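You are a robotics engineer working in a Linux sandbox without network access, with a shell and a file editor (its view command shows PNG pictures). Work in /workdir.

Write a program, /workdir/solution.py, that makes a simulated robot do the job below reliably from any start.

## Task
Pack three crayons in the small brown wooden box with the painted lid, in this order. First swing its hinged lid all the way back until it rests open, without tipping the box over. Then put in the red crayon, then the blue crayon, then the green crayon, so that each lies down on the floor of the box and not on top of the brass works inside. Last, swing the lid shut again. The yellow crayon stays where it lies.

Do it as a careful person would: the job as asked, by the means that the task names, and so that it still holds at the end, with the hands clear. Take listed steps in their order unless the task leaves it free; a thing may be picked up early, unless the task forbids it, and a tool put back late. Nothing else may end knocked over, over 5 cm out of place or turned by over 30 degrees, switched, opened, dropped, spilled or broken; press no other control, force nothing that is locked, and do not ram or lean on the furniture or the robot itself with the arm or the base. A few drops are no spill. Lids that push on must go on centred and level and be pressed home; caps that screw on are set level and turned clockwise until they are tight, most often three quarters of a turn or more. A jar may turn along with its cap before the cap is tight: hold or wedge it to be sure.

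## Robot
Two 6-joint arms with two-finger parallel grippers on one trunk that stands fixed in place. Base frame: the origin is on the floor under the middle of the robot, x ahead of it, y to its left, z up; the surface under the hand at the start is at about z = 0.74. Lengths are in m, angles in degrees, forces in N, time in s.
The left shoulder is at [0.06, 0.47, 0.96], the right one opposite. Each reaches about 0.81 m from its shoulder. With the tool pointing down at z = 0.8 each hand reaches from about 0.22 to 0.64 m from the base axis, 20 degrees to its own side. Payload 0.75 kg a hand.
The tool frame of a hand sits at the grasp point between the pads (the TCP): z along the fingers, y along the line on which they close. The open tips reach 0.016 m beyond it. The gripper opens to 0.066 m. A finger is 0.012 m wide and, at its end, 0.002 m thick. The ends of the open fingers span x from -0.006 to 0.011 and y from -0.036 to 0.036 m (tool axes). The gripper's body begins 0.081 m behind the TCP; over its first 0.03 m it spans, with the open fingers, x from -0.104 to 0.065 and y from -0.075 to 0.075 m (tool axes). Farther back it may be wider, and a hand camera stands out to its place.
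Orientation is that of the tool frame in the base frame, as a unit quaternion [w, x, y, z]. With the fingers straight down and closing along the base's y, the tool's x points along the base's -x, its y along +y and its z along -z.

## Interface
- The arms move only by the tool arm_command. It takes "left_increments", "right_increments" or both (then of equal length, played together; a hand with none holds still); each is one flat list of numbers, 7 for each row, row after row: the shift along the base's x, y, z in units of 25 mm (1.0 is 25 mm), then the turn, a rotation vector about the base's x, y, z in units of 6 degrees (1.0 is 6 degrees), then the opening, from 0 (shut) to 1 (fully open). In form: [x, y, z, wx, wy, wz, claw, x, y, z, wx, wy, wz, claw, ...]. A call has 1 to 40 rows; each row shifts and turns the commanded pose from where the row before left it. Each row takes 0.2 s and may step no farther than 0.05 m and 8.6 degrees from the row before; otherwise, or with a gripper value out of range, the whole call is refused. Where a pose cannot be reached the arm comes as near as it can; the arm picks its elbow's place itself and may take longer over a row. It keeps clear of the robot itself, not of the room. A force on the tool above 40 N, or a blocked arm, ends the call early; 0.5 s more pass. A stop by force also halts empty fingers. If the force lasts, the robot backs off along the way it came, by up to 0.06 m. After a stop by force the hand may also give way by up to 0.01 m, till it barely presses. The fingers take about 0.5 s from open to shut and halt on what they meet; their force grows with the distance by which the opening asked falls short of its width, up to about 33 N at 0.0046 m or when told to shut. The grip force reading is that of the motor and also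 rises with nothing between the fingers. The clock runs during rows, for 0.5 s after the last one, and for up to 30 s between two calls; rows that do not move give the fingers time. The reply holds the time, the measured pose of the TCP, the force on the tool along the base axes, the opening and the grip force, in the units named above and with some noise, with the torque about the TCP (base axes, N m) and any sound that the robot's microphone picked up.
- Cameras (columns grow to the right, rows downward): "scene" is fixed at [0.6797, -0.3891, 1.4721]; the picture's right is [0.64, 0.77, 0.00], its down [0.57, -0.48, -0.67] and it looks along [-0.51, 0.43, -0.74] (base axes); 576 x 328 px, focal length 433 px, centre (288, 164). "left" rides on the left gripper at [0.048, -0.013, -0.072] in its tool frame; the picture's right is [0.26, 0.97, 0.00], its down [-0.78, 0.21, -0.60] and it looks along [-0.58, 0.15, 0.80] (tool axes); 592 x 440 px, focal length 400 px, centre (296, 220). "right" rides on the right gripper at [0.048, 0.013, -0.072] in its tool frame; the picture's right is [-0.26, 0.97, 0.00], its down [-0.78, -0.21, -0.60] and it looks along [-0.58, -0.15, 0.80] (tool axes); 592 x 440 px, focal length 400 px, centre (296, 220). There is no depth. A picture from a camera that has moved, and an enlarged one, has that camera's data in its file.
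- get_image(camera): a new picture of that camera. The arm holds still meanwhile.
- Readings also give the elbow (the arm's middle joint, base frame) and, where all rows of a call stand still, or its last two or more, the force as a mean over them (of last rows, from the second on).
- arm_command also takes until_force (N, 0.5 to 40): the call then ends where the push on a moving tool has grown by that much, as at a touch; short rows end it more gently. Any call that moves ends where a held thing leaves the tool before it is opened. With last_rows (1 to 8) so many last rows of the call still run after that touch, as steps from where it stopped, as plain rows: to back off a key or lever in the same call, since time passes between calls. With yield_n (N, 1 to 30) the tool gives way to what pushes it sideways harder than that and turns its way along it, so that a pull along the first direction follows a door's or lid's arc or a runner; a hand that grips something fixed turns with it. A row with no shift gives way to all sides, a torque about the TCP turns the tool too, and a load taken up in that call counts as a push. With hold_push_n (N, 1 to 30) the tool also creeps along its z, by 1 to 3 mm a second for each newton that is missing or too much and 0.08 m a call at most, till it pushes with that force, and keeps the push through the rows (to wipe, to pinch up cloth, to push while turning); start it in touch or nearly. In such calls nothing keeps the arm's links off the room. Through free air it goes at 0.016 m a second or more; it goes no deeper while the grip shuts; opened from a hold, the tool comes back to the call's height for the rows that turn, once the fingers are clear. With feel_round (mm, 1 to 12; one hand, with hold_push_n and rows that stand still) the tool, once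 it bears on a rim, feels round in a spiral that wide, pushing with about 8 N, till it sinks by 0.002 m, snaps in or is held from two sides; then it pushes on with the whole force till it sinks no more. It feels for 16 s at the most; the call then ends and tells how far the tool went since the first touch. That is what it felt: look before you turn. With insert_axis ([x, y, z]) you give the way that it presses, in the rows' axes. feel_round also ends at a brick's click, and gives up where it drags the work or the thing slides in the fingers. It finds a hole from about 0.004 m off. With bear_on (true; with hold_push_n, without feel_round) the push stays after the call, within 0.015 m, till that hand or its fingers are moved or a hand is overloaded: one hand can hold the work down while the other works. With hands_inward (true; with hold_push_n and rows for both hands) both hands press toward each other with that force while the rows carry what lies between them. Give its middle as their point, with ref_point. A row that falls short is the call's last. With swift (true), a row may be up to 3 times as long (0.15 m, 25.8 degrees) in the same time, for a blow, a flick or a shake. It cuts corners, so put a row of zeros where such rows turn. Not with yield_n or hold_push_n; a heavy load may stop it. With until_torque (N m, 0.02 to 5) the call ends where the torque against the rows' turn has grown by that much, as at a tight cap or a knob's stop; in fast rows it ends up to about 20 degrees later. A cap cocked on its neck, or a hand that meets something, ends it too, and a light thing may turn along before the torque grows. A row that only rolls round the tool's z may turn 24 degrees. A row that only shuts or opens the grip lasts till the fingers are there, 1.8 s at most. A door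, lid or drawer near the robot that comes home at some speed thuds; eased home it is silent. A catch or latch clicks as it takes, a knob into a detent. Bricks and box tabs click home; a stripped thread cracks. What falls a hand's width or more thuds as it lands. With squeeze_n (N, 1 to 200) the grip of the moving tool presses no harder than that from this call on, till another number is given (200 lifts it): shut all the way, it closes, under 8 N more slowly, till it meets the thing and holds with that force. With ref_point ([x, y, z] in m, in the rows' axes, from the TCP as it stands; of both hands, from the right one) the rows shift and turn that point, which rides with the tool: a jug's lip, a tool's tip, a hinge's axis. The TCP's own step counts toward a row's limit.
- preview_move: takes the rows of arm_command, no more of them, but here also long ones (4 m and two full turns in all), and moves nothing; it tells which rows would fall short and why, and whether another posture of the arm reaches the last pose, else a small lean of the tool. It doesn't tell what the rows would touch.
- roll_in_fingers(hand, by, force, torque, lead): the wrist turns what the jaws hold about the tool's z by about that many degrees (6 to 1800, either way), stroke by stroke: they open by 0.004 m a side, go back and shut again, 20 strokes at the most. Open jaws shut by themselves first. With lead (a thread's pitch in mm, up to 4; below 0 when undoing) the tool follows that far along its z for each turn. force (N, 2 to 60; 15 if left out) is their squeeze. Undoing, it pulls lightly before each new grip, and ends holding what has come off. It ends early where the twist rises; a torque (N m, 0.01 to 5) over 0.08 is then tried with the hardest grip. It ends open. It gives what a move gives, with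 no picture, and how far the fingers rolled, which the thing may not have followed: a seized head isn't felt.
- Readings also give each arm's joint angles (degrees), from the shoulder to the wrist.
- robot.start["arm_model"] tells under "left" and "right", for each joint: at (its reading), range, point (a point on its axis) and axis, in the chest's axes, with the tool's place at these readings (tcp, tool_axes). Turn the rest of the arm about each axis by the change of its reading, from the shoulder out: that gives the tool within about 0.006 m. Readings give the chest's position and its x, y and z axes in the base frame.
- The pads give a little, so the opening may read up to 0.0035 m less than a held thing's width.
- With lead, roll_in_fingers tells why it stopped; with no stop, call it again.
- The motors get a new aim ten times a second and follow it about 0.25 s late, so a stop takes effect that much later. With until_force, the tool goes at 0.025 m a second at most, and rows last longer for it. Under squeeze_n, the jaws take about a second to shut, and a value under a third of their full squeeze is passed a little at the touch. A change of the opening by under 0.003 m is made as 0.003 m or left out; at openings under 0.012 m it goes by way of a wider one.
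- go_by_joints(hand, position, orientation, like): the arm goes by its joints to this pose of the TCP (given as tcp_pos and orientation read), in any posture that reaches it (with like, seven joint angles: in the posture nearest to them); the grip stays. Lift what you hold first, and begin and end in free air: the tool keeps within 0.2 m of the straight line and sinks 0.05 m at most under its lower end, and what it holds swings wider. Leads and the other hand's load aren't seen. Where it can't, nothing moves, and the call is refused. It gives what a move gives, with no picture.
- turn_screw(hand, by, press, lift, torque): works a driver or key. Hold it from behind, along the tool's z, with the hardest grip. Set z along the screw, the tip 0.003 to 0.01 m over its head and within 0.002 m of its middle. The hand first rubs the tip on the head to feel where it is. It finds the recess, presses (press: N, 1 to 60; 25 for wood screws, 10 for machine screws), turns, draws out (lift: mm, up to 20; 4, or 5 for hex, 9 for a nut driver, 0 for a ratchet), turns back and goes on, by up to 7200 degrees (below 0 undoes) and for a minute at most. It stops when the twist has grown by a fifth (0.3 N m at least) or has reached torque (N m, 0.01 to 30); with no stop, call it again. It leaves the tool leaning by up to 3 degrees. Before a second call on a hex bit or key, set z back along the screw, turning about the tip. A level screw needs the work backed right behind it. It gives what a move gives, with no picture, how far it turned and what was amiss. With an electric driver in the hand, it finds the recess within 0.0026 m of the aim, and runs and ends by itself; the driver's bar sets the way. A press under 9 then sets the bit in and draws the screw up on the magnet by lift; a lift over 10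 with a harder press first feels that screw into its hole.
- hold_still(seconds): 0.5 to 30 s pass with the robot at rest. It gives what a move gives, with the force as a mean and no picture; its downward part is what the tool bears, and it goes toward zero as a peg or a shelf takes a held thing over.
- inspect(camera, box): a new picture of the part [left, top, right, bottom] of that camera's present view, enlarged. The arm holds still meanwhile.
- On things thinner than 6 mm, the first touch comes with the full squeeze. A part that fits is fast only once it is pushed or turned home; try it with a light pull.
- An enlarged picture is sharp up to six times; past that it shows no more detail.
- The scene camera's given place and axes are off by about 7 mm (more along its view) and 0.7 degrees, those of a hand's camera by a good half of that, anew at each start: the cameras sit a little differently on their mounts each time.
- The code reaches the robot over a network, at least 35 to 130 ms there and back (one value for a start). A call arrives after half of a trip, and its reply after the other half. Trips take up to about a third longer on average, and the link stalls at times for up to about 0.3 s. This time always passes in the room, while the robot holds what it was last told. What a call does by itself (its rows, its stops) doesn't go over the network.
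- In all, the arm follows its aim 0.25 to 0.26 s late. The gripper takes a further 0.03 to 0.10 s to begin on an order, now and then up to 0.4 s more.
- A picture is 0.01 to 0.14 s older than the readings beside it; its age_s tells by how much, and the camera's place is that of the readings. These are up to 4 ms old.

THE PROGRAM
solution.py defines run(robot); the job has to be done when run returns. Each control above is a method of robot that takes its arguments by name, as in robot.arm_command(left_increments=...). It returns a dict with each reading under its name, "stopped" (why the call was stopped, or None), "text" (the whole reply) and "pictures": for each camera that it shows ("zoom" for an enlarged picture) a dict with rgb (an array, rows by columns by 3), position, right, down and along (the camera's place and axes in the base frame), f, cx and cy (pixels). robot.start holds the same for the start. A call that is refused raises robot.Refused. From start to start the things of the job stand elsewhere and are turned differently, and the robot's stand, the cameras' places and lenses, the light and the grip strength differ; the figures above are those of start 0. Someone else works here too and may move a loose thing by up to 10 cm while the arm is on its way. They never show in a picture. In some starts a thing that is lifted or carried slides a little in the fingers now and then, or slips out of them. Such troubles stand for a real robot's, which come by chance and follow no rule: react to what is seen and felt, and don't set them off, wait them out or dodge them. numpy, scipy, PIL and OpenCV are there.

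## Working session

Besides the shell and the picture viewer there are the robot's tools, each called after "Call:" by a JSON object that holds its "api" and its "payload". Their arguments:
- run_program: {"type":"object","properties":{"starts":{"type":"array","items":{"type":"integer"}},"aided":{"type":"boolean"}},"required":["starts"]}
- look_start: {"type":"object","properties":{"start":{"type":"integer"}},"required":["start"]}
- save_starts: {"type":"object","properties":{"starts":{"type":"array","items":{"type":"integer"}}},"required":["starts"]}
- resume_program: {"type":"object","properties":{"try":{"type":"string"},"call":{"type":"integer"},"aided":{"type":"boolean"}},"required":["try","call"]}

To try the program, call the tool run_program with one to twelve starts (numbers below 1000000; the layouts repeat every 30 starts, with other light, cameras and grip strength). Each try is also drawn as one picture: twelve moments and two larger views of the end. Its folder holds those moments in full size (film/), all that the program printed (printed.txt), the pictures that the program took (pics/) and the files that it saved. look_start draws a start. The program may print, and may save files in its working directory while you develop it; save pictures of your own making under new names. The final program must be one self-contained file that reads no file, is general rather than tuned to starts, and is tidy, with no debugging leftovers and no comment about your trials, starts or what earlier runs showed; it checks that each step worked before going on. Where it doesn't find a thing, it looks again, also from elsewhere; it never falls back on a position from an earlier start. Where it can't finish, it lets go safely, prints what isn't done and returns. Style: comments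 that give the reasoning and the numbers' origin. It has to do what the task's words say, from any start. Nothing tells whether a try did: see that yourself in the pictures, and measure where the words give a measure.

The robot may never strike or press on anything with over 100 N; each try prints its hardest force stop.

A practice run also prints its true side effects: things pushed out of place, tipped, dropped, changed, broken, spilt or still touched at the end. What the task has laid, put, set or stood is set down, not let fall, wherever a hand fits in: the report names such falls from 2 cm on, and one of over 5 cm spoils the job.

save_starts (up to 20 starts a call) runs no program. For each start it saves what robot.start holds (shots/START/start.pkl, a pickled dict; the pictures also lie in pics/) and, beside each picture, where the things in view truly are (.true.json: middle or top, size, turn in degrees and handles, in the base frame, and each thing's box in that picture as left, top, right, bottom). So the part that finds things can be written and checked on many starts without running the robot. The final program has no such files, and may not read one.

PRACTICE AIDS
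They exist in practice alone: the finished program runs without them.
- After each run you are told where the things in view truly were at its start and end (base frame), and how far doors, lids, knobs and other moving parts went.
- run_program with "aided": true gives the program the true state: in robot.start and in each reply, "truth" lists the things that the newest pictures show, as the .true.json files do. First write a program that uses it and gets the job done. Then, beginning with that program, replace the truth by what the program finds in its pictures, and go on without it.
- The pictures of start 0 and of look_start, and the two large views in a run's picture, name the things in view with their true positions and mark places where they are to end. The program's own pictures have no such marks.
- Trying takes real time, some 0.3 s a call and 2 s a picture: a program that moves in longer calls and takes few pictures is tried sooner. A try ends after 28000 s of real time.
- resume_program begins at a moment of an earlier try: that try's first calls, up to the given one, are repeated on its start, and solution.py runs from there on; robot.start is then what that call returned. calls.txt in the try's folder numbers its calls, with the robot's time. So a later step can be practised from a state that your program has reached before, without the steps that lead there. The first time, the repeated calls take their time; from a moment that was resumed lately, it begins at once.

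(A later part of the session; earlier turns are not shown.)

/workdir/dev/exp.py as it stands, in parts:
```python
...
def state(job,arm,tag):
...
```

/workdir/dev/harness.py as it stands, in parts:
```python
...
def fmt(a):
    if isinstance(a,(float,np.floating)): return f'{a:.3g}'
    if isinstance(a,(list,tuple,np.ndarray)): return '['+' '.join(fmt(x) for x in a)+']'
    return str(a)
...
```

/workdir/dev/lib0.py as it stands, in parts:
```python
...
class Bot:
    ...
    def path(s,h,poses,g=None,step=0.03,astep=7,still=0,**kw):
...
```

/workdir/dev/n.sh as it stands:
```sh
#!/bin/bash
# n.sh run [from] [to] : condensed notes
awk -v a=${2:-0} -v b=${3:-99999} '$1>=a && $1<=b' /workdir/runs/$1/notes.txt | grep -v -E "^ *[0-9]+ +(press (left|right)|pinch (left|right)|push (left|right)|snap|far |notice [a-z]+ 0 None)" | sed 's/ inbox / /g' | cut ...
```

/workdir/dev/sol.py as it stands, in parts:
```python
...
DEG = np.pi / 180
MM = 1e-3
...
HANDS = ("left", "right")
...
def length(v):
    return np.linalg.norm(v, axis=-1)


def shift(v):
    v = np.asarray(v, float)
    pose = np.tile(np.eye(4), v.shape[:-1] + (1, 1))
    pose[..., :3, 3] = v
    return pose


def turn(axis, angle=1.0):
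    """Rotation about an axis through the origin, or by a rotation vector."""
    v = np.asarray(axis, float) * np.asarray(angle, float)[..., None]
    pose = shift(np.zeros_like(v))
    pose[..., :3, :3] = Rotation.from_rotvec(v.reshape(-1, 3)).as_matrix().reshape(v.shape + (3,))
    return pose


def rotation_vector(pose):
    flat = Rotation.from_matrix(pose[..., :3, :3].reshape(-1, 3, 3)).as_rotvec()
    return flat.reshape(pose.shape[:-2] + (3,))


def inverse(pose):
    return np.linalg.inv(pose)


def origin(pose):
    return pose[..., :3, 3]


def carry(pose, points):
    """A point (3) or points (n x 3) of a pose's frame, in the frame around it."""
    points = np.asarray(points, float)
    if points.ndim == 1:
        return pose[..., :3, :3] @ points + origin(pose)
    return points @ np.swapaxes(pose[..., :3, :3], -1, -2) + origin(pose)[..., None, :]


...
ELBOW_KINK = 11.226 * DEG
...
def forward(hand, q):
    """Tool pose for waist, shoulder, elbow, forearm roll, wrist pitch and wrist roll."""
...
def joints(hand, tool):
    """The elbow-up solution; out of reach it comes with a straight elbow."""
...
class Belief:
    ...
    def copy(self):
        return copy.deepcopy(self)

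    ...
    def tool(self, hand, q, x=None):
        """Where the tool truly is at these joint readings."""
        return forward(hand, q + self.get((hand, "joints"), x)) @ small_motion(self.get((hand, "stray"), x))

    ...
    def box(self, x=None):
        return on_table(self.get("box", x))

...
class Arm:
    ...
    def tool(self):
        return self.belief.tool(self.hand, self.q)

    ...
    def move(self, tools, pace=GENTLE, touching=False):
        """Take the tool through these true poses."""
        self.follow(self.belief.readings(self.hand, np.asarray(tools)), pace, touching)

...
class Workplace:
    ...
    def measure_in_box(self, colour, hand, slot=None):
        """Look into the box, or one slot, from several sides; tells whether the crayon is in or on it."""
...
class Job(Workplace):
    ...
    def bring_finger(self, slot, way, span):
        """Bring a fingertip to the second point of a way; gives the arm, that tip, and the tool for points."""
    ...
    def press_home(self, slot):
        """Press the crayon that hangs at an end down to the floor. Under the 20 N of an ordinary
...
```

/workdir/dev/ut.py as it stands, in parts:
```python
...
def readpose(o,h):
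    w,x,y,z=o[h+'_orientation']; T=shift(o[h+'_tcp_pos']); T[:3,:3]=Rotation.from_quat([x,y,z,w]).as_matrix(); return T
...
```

Call:
{"api": "resume_program", "payload": {"try": "027_start23", "call": 163, "aided": true}}

```text
start 23: the program ran to its end; ended at 498 s after 25 calls; force stops 0; side effects: none; picture: runs/030_start23/film.png
truly, at the start (base frame, m): music box lid middle [0.552, 0.008, 0.816], turned to -0.0 degrees (shut 0.0, open 100.0); wax crayon middle [0.316, -0.111, 0.745], turned -56.0 degrees; music box middle [0.551, 0.009, 0.775], turned 38.0 degrees; wax crayon middle [0.42, 0.154, 0.745], turned -48.0 degrees; wax crayon middle [0.298, 0.124, 0.745], turned 50.0 degrees; sewing run button middle [0.555, -0.26, 0.93], slid to -0.0 (shut 0.0, open 0.003); sewing needle bar middle [0.604, -0.255, 0.875], slid to 0.0004 (shut 0.0, open 0.022); presser foot middle [0.621, -0.214, 0.858], slid to 0.0003 (shut 0.0, open 0.016); wax crayon middle [0.38, 0.27, 0.745], turned 90.0 degrees; music box crank middle [0.616, 0.082, 0.769], turned to -0.0 degrees (shut 0.0, open 360.0); sewing machine middle [0.602, -0.365, 0.876], turned -90.0 degrees; wool ball middle [0.533, 0.274, 0.764], turned 91.0 degrees
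truly, at the end (base frame, m): music box lid middle [0.497, 0.068, 0.867], turned to 99.6 degrees (shut 0.0, open 100.0); wax crayon middle [0.513, 0.043, 0.765], turned 126.0 degrees; music box middle [0.539, 0.012, 0.775], turned 37.0 degrees; wax crayon middle [0.558, -0.025, 0.765], turned 127.0 degrees; wax crayon middle [0.487, -0.026, 0.783], turned 50.0 degrees; music box barrel middle [0.528, 0.026, 0.778], turned to -0.0 degrees (shut 0.0, open 360.0); music box crank middle [0.605, 0.084, 0.769], turned to -0.0 degrees (shut 0.0, open 360.0); wool ball middle [0.78, -0.001, 0.767], turned 90.0 degrees; wool ball middle [0.533, 0.274, 0.764], turned 91.0 degrees; wax crayon middle [0.38, 0.27, 0.745], turned 90.0 degrees; sewing machine middle [0.602, -0.365, 0.876], turned -90.0 degrees; cotton patch middle [0.42, 0.55, 0.74], its own corners [[0.32, 0.65, 0.74], [0.32, 0.45, 0.74], [0.52, 0.45, 0.74], [0.52, 0.65, 0.74]], 100% lying open; wool winder middle [0.68, 0.295, 0.765], turned -90.0 degrees; wool ball middle [0.532, 0.368, 0.767], turned 90.0 degrees; winder cone middle [0.68, 0.35, 0.825], turned to 0.0 degrees (shut 0.0, open 360.0); wool winder crank middle [0.628, 0.405, 0.795], turned to 0.0 degrees (shut 0.0, open 360.0)
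truly, parts that move: music box lid turns from 0 (shut) to 100 (open) degrees: -0 at the start, -0 to 100 on the way, 99.6 at the end; sewing run button slides from 0 (shut) to 3 (open) mm: -0 at the start, -0 to -0 on the way, -0 at the end; sewing needle bar slides from 0 (shut) to 22 (open) mm: 0.4 at the start, 0.4 to 0.4 on the way, 0.4 at the end; presser foot slides from 0 (shut) to 16 (open) mm: 0.3 at the start, 0.3 to 0.3 on the way, 0.3 at the end; music box crank turns from 0 (shut) to 360 (open) degrees: -0 at the start, -0 to -0 on the way, -0 at the end; music box barrel turns from 0 (shut) to 360 (open) degrees: -0 at the start, -0 to -0 on the way, -0 at the end; winder cone turns from 0 (shut) to 360 (open) degrees: 0 at the start, 0 to 0 on the way, 0 at the end; wool winder crank turns from 0 (shut) to 360 (open) degrees: 0 at the start, 0 to 0 on the way, 0 at the end
[-52.8 -3.04 36.4] box [0.543, 0.014, 0.775] 37.0 0   [-64.4 0.9 44] yaw -121 tilt 61 z [20 67]  
[-56.2 -3.95 39.5] box [0.543, 0.014, 0.775] 37.0 0   [-64.4 0.9 44] yaw -131 tilt 69 z [21 68]  
[-59.4 -4.39 40.8] box [0.543, 0.014, 0.775] 37.0 0   [-65.8 0.7 44] yaw -180 tilt 90 z [20 67]  
[-62.2 -4.99 45.1] box [0.541, 0.013, 0.775] 37.0 0   [-65 0.1 45] yaw 156 tilt 100 z [20 69]  
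[-65.1 -5.25 49.9] box [0.539, 0.012, 0.775] 37.0 0   [-65 0.1 47] yaw 126 tilt 117 z [21 72]  
[-68.8 -4.63 53.2] box [0.539, 0.012, 0.775] 37.0 0   [-64.4 0.9 43] yaw 103 tilt 142 z [20 66]  
[-56.7 -2.88 61.7] box [0.539, 0.012, 0.775] 37.0 0   [-64.4 0.9 43] yaw 103 tilt 142 z [20 66]  
calls 189 cpu 10
```

```bash
cd /workdir/runs; for r in 02[347]_*; do echo -n "$r $(grep ' entry ' $r/notes.txt | tail -1 | cut -c10-) "; done; cat > ../solution.py <<'E'
import sys; sys.path.insert(0,'/workdir/dev')
import harness
from exp import *
def body(job):
    job.flush=-1; job.entries=0
    for a in job.arms.values(): a.aim_known=True
    slot='far end'
    job.measure_in_box('green','right',slot)
    way=np.array([(15,95),(15,60),(15,36),(12,36),(3,42),(12,44),(12,60)])*MM
    arm,tip,tools=job.bring_finger(slot,way,np.array([-12,-2])*MM)
    def at(): return harness.fmt(carry(inverse(job.belief.box())@arm.tool(),tip)/MM)
    for w in way[2:]:
        arm.move(tools(w),2*MM if w[0]>.012 else .7*MM,True); state(job,arm,at())
    job.measure_in_box('green','right',slot)
    job.press_home(slot); state(job,arm,'end')
def run(robot): harness.run(robot,('027_start23',163),body)
E
```

```text
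023_start1  0.483 [0.0381 48.7 0.285 47] 023_start2  0.362 [-0.459 45.2 0.634 47] 023_start4  0.437 [0.129 47.1 0.197 47] 023_start5  0.389 [0.287 45.8 0.311 47] 024_start3  0.665 [0.682 44.8 5.51 47.1] 024_start4  0.405 [0.801 46.8 -0.238 47] 024_start6  0.382 [-0.17 45.3 -0.14 47] 024_start7  0.772 [0.576 47.1 1.75 47] 024_start8  0.433 [0.226 46.7 0.346 47] 024_start9  1.08 [-0.679 50 2.25 46.7] 027_start10  0.533 [-0.919 44.1 1.93 47] 027_start12  2.15 [0.38 40.2 -14.3 47.2] 027_start14  0.712 [0.194 44.6 2.33 47] 027_start17  1.79 [0.0865 42 6.47 46.9] 027_start23  1.51 [-0.156 40.5 12.9 46.7] 027_start3  0.652 [-0.261 38.9 6.66 46.7] 
```

Call:
{"api": "resume_program", "payload": {"try": "027_start23", "call": 163, "aided": true}}

```text
start 23: the program ran to its end; ended at 574 s after 42 calls; force stops 1, the hardest at 40 N; side effects: none; picture: runs/031_start23/film.png
truly, at the start (base frame, m): music box lid middle [0.552, 0.008, 0.816], turned to -0.0 degrees (shut 0.0, open 100.0); wax crayon middle [0.316, -0.111, 0.745], turned -56.0 degrees; music box middle [0.551, 0.009, 0.775], turned 38.0 degrees; wax crayon middle [0.42, 0.154, 0.745], turned -48.0 degrees; wax crayon middle [0.298, 0.124, 0.745], turned 50.0 degrees; sewing run button middle [0.555, -0.26, 0.93], slid to -0.0 (shut 0.0, open 0.003); sewing needle bar middle [0.604, -0.255, 0.875], slid to 0.0004 (shut 0.0, open 0.022); presser foot middle [0.621, -0.214, 0.858], slid to 0.0003 (shut 0.0, open 0.016); wax crayon middle [0.38, 0.27, 0.745], turned 90.0 degrees; music box crank middle [0.616, 0.082, 0.769], turned to -0.0 degrees (shut 0.0, open 360.0); sewing machine middle [0.602, -0.365, 0.876], turned -90.0 degrees; wool ball middle [0.533, 0.274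, 0.764], turned 91.0 degrees
truly, at the end (base frame, m): music box lid middle [0.497, 0.069, 0.866], turned to 100.0 degrees (shut 0.0, open 100.0); wax crayon middle [0.514, 0.043, 0.765], turned 127.0 degrees; music box middle [0.54, 0.012, 0.775], turned 37.0 degrees; wax crayon middle [0.489, -0.03, 0.783], turned -145.0 degrees; music box barrel middle [0.529, 0.027, 0.778], turned to -10.9 degrees (shut 0.0, open 360.0); music box crank middle [0.599, 0.094, 0.773], turned to -43.5 degrees (shut 0.0, open 360.0); wool ball middle [0.78, -0.001, 0.767], turned 90.0 degrees; wool ball middle [0.533, 0.274, 0.764], turned 91.0 degrees; wax crayon middle [0.38, 0.27, 0.745], turned 90.0 degrees; sewing machine middle [0.602, -0.365, 0.876], turned -90.0 degrees; wool winder middle [0.68, 0.295, 0.765], turned -90.0 degrees; cotton patch middle [0.42, 0.55, 0.74], its own corners [[0.32, 0.65, 0.74], [0.32, 0.45, 0.74], [0.52, 0.45, 0.74], [0.52, 0.65, 0.74]], 100% lying open; wool ball middle [0.532, 0.368, 0.767], turned 90.0 degrees; winder cone middle [0.68, 0.35, 0.825], turned to 0.0 degrees (shut 0.0, open 360.0); wool winder crank middle [0.628, 0.405, 0.795], turned to 0.0 degrees (shut 0.0, open 360.0)
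truly, parts that move: music box lid turns from 0 (shut) to 100 (open) degrees: -0 at the start, -0 to 100 on the way, 100 at the end; sewing run button slides from 0 (shut) to 3 (open) mm: -0 at the start, -0 to -0 on the way, -0 at the end; sewing needle bar slides from 0 (shut) to 22 (open) mm: 0.4 at the start, 0.4 to 0.4 on the way, 0.4 at the end; presser foot slides from 0 (shut) to 16 (open) mm: 0.3 at the start, 0.3 to 0.3 on the way, 0.3 at the end; music box crank turns from 0 (shut) to 360 (open) degrees: -0 at the start, -43.5 to -0 on the way, -43.5 at the end; music box barrel turns from 0 (shut) to 360 (open) degrees: -0 at the start, -10.9 to -0 on the way, -10.9 at the end; winder cone turns from 0 (shut) to 360 (open) degrees: 0 at the start, 0 to 0 on the way, 0 at the end; wool winder crank turns from 0 (shut) to 360 (open) degrees: 0 at the start, 0 to 0 on the way, 0 at the end
[-51.8 -3.06 36.5] box [0.543, 0.015, 0.775] 37.0 0   [-64.4 0.9 44] yaw -121 tilt 60 z [20 67]  
[-53.4 -3.8 40] box [0.543, 0.015, 0.775] 37.0 0   [-64.4 0.9 44] yaw -120 tilt 60 z [20 67]  
[-60.5 -2.84 47.1] box [0.542, 0.014, 0.775] 37.0 0   [-65.8 0.7 44] yaw -180 tilt 90 z [20 67]  
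[-53.4 -2.58 43.4] box [0.542, 0.014, 0.775] 37.0 0   [-66.6 1.4 44] yaw -180 tilt 90 z [20 67]  
[-49.6 -2.98 67.7] box [0.542, 0.014, 0.775] 37.0 0   [-66.6 1.4 44] yaw -180 tilt 90 z [20 67]  
Traceback (most recent call last):
  File "/workdir/dev/harness.py", line 73, in run
    if resume: body(restore(R,*resume))
               ~~~~^^^^^^^^^^^^^^^^^^^^
  File "solution.py", line 15, in body
    job.press_home(slot); state(job,arm,'end')
    ~~~~~~~~~~~~~~^^^^^^
  File "/workdir/dev/sol.py", line 2065, in press_home
    press([force] * 30)
    ~~~~~^^^^^^^^^^^^^^
  File "/workdir/dev/sol.py", line 2058, in press
    arm.bear_down(tools([PRESS_WAY[0, 0], height()]), tip, np.outer(forces, lean))
    ~~~~~~~~~~~~~^^^^^^^^^^^^^^^^^^^^^^^^^^^^^^^^^^^^^^^^^^^^^^^^^^^^^^^^^^^^^^^^^
  File "/workdir/dev/sol.py", line 1446, in bear_down
    self.send([row for give in gives for row in self.rows_to(self.aim_for(q + give))])
    ~~~~~~~~~^^^^^^^^^^^^^^^^^^^^^^^^^^^^^^^^^^^^^^^^^^^^^^^^^^^^^^^^^^^^^^^^^^^^^^^^^
  File "/workdir/dev/sol.py", line 1394, in send
    raise Setback(reply["stopped"] or "a pose was out of reach")
sol.Setback: stopped in row 3 (right hand): the force on the tool passed its limit at 40 N (the readings are from after the stop); the commanded pose is now the measured one
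calls 206 cpu 16
```

```bash
cd /workdir; dev/n.sh $(ls runs | tail -1) | grep -E "press|in box"
```

```text
168 in box green 1 [-64.6 0.9 46 -90.8 20.7] err [5.5 -1.1 2] yaw 31 dip 21/61 true [-64 1 44] z [20 67]
187 in box green 1 [-66.1 0.9 44.6 -90.4 22.7] err [6.5 -0.9 0.6] yaw 90 dip 23/90 true [-67 1 44] z [20 67]
198 press 20 [-63.7 6.89 48]
199 press 20 [-63 6.23 47.3]
200 press 20 [-63 6.17 47]
201 press 20 [-63.1 6.01 46.8]
202 press 24 [-62.6 5.75 46]
203 press 24 [-62.5 5.38 45]
204 press 24 [-62.8 4.34 44.2]
```

```bash
cd /workdir/dev; cat > t_lead.py <<'E'
from ut import *
import glob
D=[]
for r,d in enumerate(sorted(glob.glob('/workdir/runs/02[47]_*'))):
    L=pickle.load(open(d+'/log.pkl','rb'))
    for hi,h in enumerate(HANDS):
        aim=None; q0=None
        for i,(n,kw,o) in enumerate(L):
            if n=='go_by_joints' and kw['hand']==h:
                w,x,y,z=kw['orientation']; aim=shift(kw['position']); aim[:3,:3]=Rotation.from_quat([x,y,z,w]).as_matrix()
            if h+'_increments' in kw and aim is not None:
                rows=np.reshape(kw[h+'_increments'],(-1,7)); Q=[joints(h,aim)]
                for row in rows:
                    p=origin(aim)+row[:3]*.025; aim=turn(row[3:6]*6*DEG)@aim; aim[:3,3]=p; Q.append(joints(h,aim))
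                if o['stopped']: aim=None; continue
                q=joints(h,readpose(o,h))
                if len(rows)>=6 and len(rows)!=30 and not rows[-2:,:6].any() and rows[-3,:6].any() and o[h+'_tcp_pos'][2]>.768:
                    v=Q[-3]-Q[-4]; D.append([r*2+hi,i,*q,*(Q[-1]-q),*v,*(q-q0),o[h+'_tcp_pos'][2]])
            if h+'_tcp_pos' in o: q0=joints(h,readpose(o,h))
D=np.array(D); pickle.dump(D,open('../tmp/lead.pkl','wb'))
q=D[:,2:8]; lead=D[:,8:14]/DEG; v=D[:,14:20]/DEG; dq=D[:,20:26]/DEG
u,f=np.sin(q[:,1]+ELBOW_KINK),np.sin(q[:,1]+q[:,2]); Z=0*u
sag=np.stack([Z,1.35*u+.55*f,.3*f,Z,Z,Z],1); fr=np.stack([Z+.14,.55+.5*abs(sag[:,1]),Z+.4,Z+.15,Z+.28,Z+.1],1)
res=lead-(fr*np.sign(v)-sag)
for j in (0,1,2,3,4):
    for s in (1,-1):
        o=f'j{j} {s:+d}'
        for a,b in ((.03,.3),(.3,1.2),(1.2,9)):
            m=(v[:,j]*s>a)&(v[:,j]*s<=b)&(dq[:,j]*s>.3)&(q[:,1]>20*DEG)
            x=res[m,j]; o+=f' | n{m.sum():3d} {np.median(x):5.2f} ±{1.48*np.median(abs(x-np.median(x))):.2f}' if m.sum() else ' |'
        m=np.nonzero((v[:,j]*s>.03)&(dq[:,j]*s>.3))[0]; same=D[m[1:],0]==D[m[:-1],0]; x=res[m,j]
        e=(x[1:]-.8*x[:-1])[same]; print(o,' plain %.2f trimmed %.2f'%(np.sqrt(np.mean(x.clip(-1,1)**2)),np.sqrt(np.mean(e.clip(-1,1)**2))))
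E
python t_lead.py
```

```text
Traceback (most recent call last):
  File "/workdir/dev/t_lead.py", line 21, in <module>
    q=D[:,2:8]; lead=D[:,8:14]/DEG; v=D[:,14:20]/DEG; dq=D[:,20:26]/DEG
      ~^^^^^^^
IndexError: too many indices for array: array is 1-dimensional, but 2 were indexed
```

```bash
cd /workdir/dev; sed -i 's/not rows\[-2:,:6\].any() and rows\[-3,:6\].any()/abs(rows[-2:,:6]).max()<1e-6 and abs(rows[-3,:6]).max()>1e-6/' t_lead.py; python t_lead.py
```

```text
j0 +1 | n111  0.01 ±0.10 | n125  0.01 ±0.11 | n 91  0.00 ±0.10  plain 0.18 trimmed 0.19
j0 -1 | n113 -0.02 ±0.10 | n115  0.00 ±0.10 | n109  0.01 ±0.13  plain 0.17 trimmed 0.16
j1 +1 | n122 -0.01 ±0.26 | n188 -0.07 ±0.23 | n178 -0.09 ±0.29  plain 0.32 trimmed 0.32
j1 -1 | n 53  0.16 ±0.19 | n214  0.12 ±0.24 | n 57  0.05 ±0.23  plain 0.31 trimmed 0.32
j2 +1 | n 86 -0.21 ±0.34 | n167 -0.16 ±0.43 | n146 -0.16 ±0.46  plain 0.42 trimmed 0.37
j2 -1 | n 93 -0.00 ±0.34 | n178 -0.08 ±0.46 | n156 -0.22 ±0.57  plain 0.51 trimmed 0.48
j3 +1 | n111 -0.09 ±0.28 | n 94  0.04 ±0.28 | n159  0.09 ±0.26  plain 0.29 trimmed 0.34
j3 -1 | n101  0.05 ±0.25 | n 83  0.02 ±0.25 | n165 -0.12 ±0.26  plain 0.32 trimmed 0.35
j4 +1 | n 56 -0.20 ±0.24 | n232 -0.07 ±0.35 | n 96 -0.07 ±0.32  plain 0.36 trimmed 0.35
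j4 -1 | n103  0.14 ±0.31 | n167  0.08 ±0.37 | n176  0.04 ±0.31  plain 0.36 trimmed 0.37
```

```bash
cd /workdir/dev; cat > t_lead2.py <<'E'
from ut import *
D=pickle.load(open('../tmp/lead.pkl','rb'))
q=D[:,2:8]; lead=D[:,8:14]; v=D[:,14:20]; dq=D[:,20:26]
u,f=np.sin(q[:,1]+ELBOW_KINK),np.sin(q[:,1]+q[:,2]); Z=0*u
sag=np.stack([Z,1.35*u+.55*f,.3*f,Z,Z,Z],1); fr=np.stack([Z+.14,.55+.5*abs(sag[:,1]),Z+.4,Z+.15,Z+.28,Z+.1],1)
way=np.sign(v)*(abs(v)>.005*DEG); res=lead-(fr*way-sag)*DEG; sure=(abs(v)>.03*DEG)&(dq*way>.15*DEG)
J=[];JI=[]
for k in range(len(D)):
    h=HANDS[int(D[k,0])%2]; T=forward(h,q[k]); T2=forward(h,q[k]+1e-5*np.eye(6))
    A=np.hstack([origin(T2)-origin(T),rotation_vector(inverse(T)@T2)]).T/1e-5; J.append(A[:3]); JI.append(np.linalg.inv(A))
low=(D[:,26]<.93)&sure[:,[1,2]].all(1)
def rep(name,P):
    E=np.array([J[k]@((res[k]-P[k])*sure[k]) for k in range(len(D))])[low]/MM
    print(name,len(E),'xy',np.percentile(length(E[:,:2]),[50,90,98]).round(1),'z',np.percentile(abs(E[:,2]),[50,90,98]).round(1))
rep('plain',0*res)
P=0*res
for k in range(len(D)):
    if k==0 or D[k,0]!=D[k-1,0]: tr=np.zeros((3,6))
    w=way[k].astype(int); P[k]=tr[w,range(6)]; tr[w,range(6)]+=.8*np.clip(res[k]-P[k],-.6*DEG,.6*DEG)*sure[k]
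rep('trim',P)
def rls(po,ro,fo,so,noise,drift=0,show=False):
    P=0*res
    for k in range(len(D)):
        if k==0 or D[k,0]!=D[k-1,0]:
            if show and k and D[k,0]<12: print((x/np.array([MM]*3+[DEG]*15)).round(2))
            x=np.zeros(18); C0=np.diag(np.square([po*MM]*3+[ro*DEG]*3+list(np.array([.5,2,1,.5,1,.5])*fo*DEG)+list(np.array([.2,2,1,1,1,.2])*so*DEG))); C=C0.copy()
        H=np.hstack([JI[k],np.diag(way[k]),np.eye(6)]); P[k]=H@x; C=C+drift*C0
        e=res[k]-P[k]; R=np.diag((np.where(sure[k],1,4)*np.array([.5,2,1,1,1,1])*noise*DEG)**2); S=H@C@H.T+R
        R=R*max(1,e@np.linalg.solve(S,e)/8); K=C@H.T@np.linalg.inv(H@C@H.T+R); x=x+K@e; C=C-K@H@C
    rep(f'rls {po,ro,fo,so,noise,drift}',P); return P
P=rls(2,.4,.08,.1,.06,show=True); rls(2,.4,0,0,.06); rls(0,0,.08,.1,.06); rls(2,.4,.08,0,.06); rls(2,.4,.08,.1,.06,.02); rls(2,.4,.08,.1,.06,.2)
r=(res-P)/DEG
for j in range(6): print(j,[round(1.48*np.median(abs(r[sure[:,j]&(way[:,j]==s),j])),2) for s in (1,-1)],end=' ')
E
python t_lead2.py
```

```text
plain 495 xy [1.3 2.5 3.5] z [1.5 3.4 5.4]
trim 495 xy [1.5 2.9 3.9] z [1.5 4.  6.9]
[ 0.27 -0.09 -0.93  0.01  0.03  0.04  0.03 -0.03 -0.01  0.01 -0.07  0.02  0.04 -0.22 -0.12 -0.05  0.06  0.  ]
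[-1.04 -0.42 -0.53  0.15  0.06 -0.1  -0.   -0.04 -0.07 -0.    0.05  0.05  0.01 -0.09 -0.17  0.05  0.06 -0.  ]
[ 0.03  0.58 -0.73  0.01  0.02  0.03  0.05  0.01  0.08  0.03  0.01  0.04 -0.02 -0.07 -0.26 -0.05  0.14  0.  ]
[ 0.53  0.84 -1.33 -0.07  0.03  0.13  0.07 -0.03 -0.01  0.04 -0.11  0.07  0.02 -0.28  0.06 -0.08  0.04  0.  ]
[ 0.58  0.21  0.89  0.01  0.05  0.05  0.01 -0.01 -0.04  0.07 -0.05  0.12  0.    0.07 -0.13 -0.07 -0.04  0.  ]
[ 0.02 -0.28 -0.49  0.03 -0.02  0.11 -0.03 -0.02  0.1   0.02 -0.21  0.09  0.06 -0.01 -0.28 -0.02  0.1   0.  ]
[-0.36 -0.21 -0.95  0.12  0.03 -0.01  0.05 -0.04 -0.08  0.   -0.14  0.09  0.03 -0.14 -0.3   0.01  0.21 -0.  ]
[-0.   -1.34 -0.43  0.24  0.12  0.03  0.    0.14 -0.06  0.03  0.01  0.04  0.   -0.33 -0.06  0.27 -0.04  0.  ]
[ 0.19  0.74 -0.09 -0.02 -0.18  0.07  0.02 -0.06 -0.07  0.   -0.18  0.07 -0.01  0.04 -0.18  0.04  0.02  0.  ]
[-1.32  0.35  1.62 -0.24  0.09 -0.11 -0.    0.16  0.02  0.05  0.05  0.03  0.    0.08 -0.08  0.   -0.08 -0.  ]
[-0.76 -0.57  0.66  0.06  0.05  0.16 -0.02 -0.13 -0.05  0.   -0.06  0.    0.03 -0.07  0.02 -0.14 -0.17  0.  ]
rls (2, 0.4, 0.08, 0.1, 0.06, 0) 495 xy [1.2 2.3 3.2] z [1.1 3.  5.2]
rls (2, 0.4, 0, 0, 0.06, 0) 495 xy [1.3 2.5 3.2] z [1.6 3.5 5.1]
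rls (0, 0, 0.08, 0.1, 0.06, 0) 495 xy [1.1 2.2 3.2] z [1.  2.9 4.8]
rls (2, 0.4, 0.08, 0, 0.06, 0) 495 xy [1.3 2.5 3.4] z [1.5 3.7 6. ]
rls (2, 0.4, 0.08, 0.1, 0.06, 0.02) 495 xy [1.1 2.2 3.1] z [1.  2.6 4.2]
rls (2, 0.4, 0.08, 0.1, 0.06, 0.2) 495 xy [1.1 2.3 3.1] z [1.1 2.7 4.8]
0 [np.float64(0.15), np.float64(0.13)] 1 [np.float64(0.26), np.float64(0.31)] 2 [np.float64(0.38), np.float64(0.51)] 3 [np.float64(0.28), np.float64(0.28)] 4 [np.float64(0.35), np.float64(0.35)] 5 [np.float64(0.32), np.float64(0.32)] 
```

```bash
cd /workdir; ls; ls src dev; wc -l src/*; cat dev/build.sh; cat dev/stub.py
```

```text
dev
pics
runs
shots
solution.py
src
start0
tmp
dev:
__pycache__
ba0.py
build.sh
e1.py
ed.py
exp.py
exp009.py
fing0.py
harness.py
lib0.py
mj.py
mk_inbox.py
mont.py
n.sh
ov0.py
pics.py
redo.py
replay.py
sm.sh
sol.py
stub.py
t0.py
t1.py
t_all.py
t_col.py
t_col2.py
t_err.py
t_find.py
t_fr.py
t_fr2.py
t_fr3.py
t_fr4.py
t_grip.py
t_hold.py
t_hold2.py
t_hold3.py
t_inbox.py
t_k.py
t_lay.py
t_lead.py
t_lead2.py
t_m.py
t_m1.py
t_m2.py
t_m3.py
t_m4.py
t_mach.py
t_mask.py
t_pack.py
t_plan.py
t_press.py
t_rad.py
t_reg0.py
t_shape.py
t_x.py
t_z.py
tile.py
tl.py
ut.py

src:
p1_geom.py
p2_edges.py
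p3_find.py
p4_belief.py
p5_plan.py
p6_arm.py
p7_job.py
   246 src/p1_geom.py
   298 src/p2_edges.py
   223 src/p3_find.py
   132 src/p4_belief.py
   422 src/p5_plan.py
   132 src/p6_arm.py
   653 src/p7_job.py
  2106 total
#!/bin/bash
cd /workdir; cat src/p*.py > dev/sol.py
import sys; sys.path.insert(0,'/workdir/dev')
from harness import run
```

```bash
cd /workdir; cat src/p6*.py
```

```text
# ---------------------------------------------------------------------------
# Moving an arm whose joints are soft and sticky
# ---------------------------------------------------------------------------

class Setback(Exception):
    """A step went otherwise than planned; it is worth looking again and starting it anew."""


# Travel of the tool in one row of 0.2 s; a degree of turn counts as 4.3 mm.
BRISK, GENTLE, CREEPING = 30 * MM, 8 * MM, 3 * MM
# With the elbow straighter than this, friction reads as over 30 N on the tool. It then
# turns slowly, and a stop by force does not yet mean that the arm has met something.
STRETCHED = ELBOW_KINK + 34 * DEG
STIFFNESS = np.array([130, 220, 1000, 70, 1000, 35])   # N m per radian, from force and lag readings


class Arm:
    def __init__(self, robot, hand, belief):
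        self.robot, self.hand, self.belief = robot, hand, belief
        self.opening = FULL_OPENING
        self.way = np.zeros(6, int)      # the direction in which each joint last turned
        self.trim = np.zeros((3, 6))     # by direction, the lead that each joint still lacked
        self.read(robot.start)
        self.aim, self.aim_known = forward(hand, self.q), False   # the commanded pose

    def read(self, reply):
        w, x, y, z = reply[self.hand + "_orientation"]
        pose = shift(reply[self.hand + "_tcp_pos"]) @ turn(Rotation.from_quat([x, y, z, w]).as_rotvec())
        self.q, self.width = joints(self.hand, pose), reply[self.hand + "_grip_width"]
        self.belief.arm_moved(self.hand, self.q)

    def tool(self):
        return self.belief.tool(self.hand, self.q)

    def aim_for(self, q):
        """The command that leaves the joints at q: it must lead them by their sag under gravity
        and, in the direction they turn, by their friction (degrees, from command minus reading)."""
        upper, fore = np.sin(q[1] + ELBOW_KINK), np.sin(q[1] + q[2])
        sag = np.array([0, 1.35 * upper + 0.55 * fore, 0.3 * fore, 0, 0, 0])
        friction = np.array([0.14, 0.55 + 0.5 * abs(sag[1]), 0.4, 0.15, 0.28, 0.1])
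        q = q + (friction * self.way - sag) * DEG + self.trim[self.way, range(6)]
        q[2] = max(q[2], ELBOW_KINK + 9 * DEG)   # a straighter arm counts as out of reach
        q[5] = np.clip(q[5], -174 * DEG, 174 * DEG)
        return forward(self.hand, q)

    def rows_to(self, aim):
        step, twist = origin(aim) - origin(self.aim), rotation_vector(aim @ inverse(self.aim))
        count = 1 + int(max(length(step) / 0.048, length(twist) / (8.4 * DEG)))
        self.aim = aim
        return [[*step / count / 0.025, *twist / count / (6 * DEG), self.opening / FULL_OPENING]] * count

    def synchronise(self):
        """Rows count from the commanded pose, which no reading tells; a move by joints sets it."""
        self.way[:] = 0
        self.aim = self.aim_for(self.q)
        x, y, z, w = Rotation.from_matrix(self.aim[:3, :3]).as_quat().tolist()
        try:
            self.read(self.robot.go_by_joints(hand=self.hand, position=origin(self.aim).tolist(),
                                              orientation=[w, x, y, z]))
            self.aim_known = True
        except self.robot.Refused:
            self.aim = forward(self.hand, self.q)

    def send(self, rows, **options):
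        for start in range(0, len(rows), 40):
            increments = np.ravel(rows[start:start + 40]).tolist()
            reply = self.robot.arm_command(**{self.hand + "_increments": increments}, **options)
            self.read(reply)
            if reply["stopped"] or "out of reach" in reply["text"]:
                self.aim, self.aim_known = forward(self.hand, self.q), False   # it is now about where the arm stands
                raise Setback(reply["stopped"] or "a pose was out of reach")

    def follow(self, path, pace, touching=False, retries=2):
        """Go through these joint readings and come to rest."""
        path = np.vstack([self.q, path])
        turns = np.abs(np.diff(path, axis=0))
        turns[:, 2] *= 1 + 2.5 * ramp(path[1:, 2], STRETCHED, STRETCHED - 6 * DEG)
        travel = np.maximum(length(np.diff(origin(forward(self.hand, path)), axis=0)), 4.3 * MM / DEG * turns.max(1))
        passed = np.append(0, np.cumsum(travel + 1e-9))
        stops = np.linspace(0, passed[-1], 2 + int(passed[-1] / pace))
        postures = np.stack([np.interp(stops, passed, column) for column in path.T], axis=1)
        rows, run = [], np.zeros(6)
        for before, q in zip(postures, postures[1:]):
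            way = np.where(np.abs(q - before) > 0.005 * DEG, np.sign(q - before), 0).astype(int)
            run = np.where(way == self.way, run, 0) + np.abs(q - before)
            self.way = way
            rows += self.rows_to(self.aim_for(q))
        try:
            self.send(rows + 2 * self.rows_to(self.aim))
        except Setback as why:
            if self.q[2] > STRETCHED or "force" not in str(why) or not retries:
                raise
            note('retry', self.q / DEG) #DEV
            self.synchronise()
            reached = length(postures[:-1] - self.q).argmin()
            return self.follow(postures[reached + 1:], 0.6 * pace, touching, retries - 1)
        if not touching:
            lack = np.clip(path[-1] - self.q, -0.6 * DEG, 0.6 * DEG)
            self.trim[self.way, range(6)] += 0.8 * lack * (run > 0.15 * DEG)

    def move(self, tools, pace=GENTLE, touching=False):
        """Take the tool through these true poses."""
        self.follow(self.belief.readings(self.hand, np.asarray(tools)), pace, touching)

    def settle(self, tool, tolerance=1.2 * MM):
        """Mend what a move left over. The shoulder is too sticky for such small steps, so the
        other joints make them, which costs a fraction of a degree in the tool's attitude."""
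        for _ in range(3):
            miss = origin(tool) - origin(self.tool())
            if length(miss) < tolerance:
                return
            if length(miss) > 5 * MM:
                self.move(tool, CREEPING)
                continue
            slope = np.diag([1, 0, 1, 1, 1, 0]) @ tcp_slope(self.hand, self.q)
            self.follow(self.q + slope @ np.linalg.solve(slope.T @ slope + 1e-3 * np.eye(3), miss), CREEPING)

    def bear_down(self, tool, point, forces):
        """Keep this true pose, with a point of the tool pushing down; one force vector for each row."""
        q = self.belief.readings(self.hand, tool)
        gives = forces @ tcp_slope(self.hand, q, point).T / STIFFNESS
        self.way[:] = [0, 1, 0, 0, 0, 0]
        self.send([row for give in gives for row in self.rows_to(self.aim_for(q + give))])

    def grip(self, opening, **options):
        """Set the fingers, with the arm's command eased so that it pushes on nothing."""
        self.way[:] = 0
        rows = self.rows_to(self.aim_for(self.q))
        self.opening = opening
        self.send(rows + 3 * self.rows_to(self.aim), **options)
```

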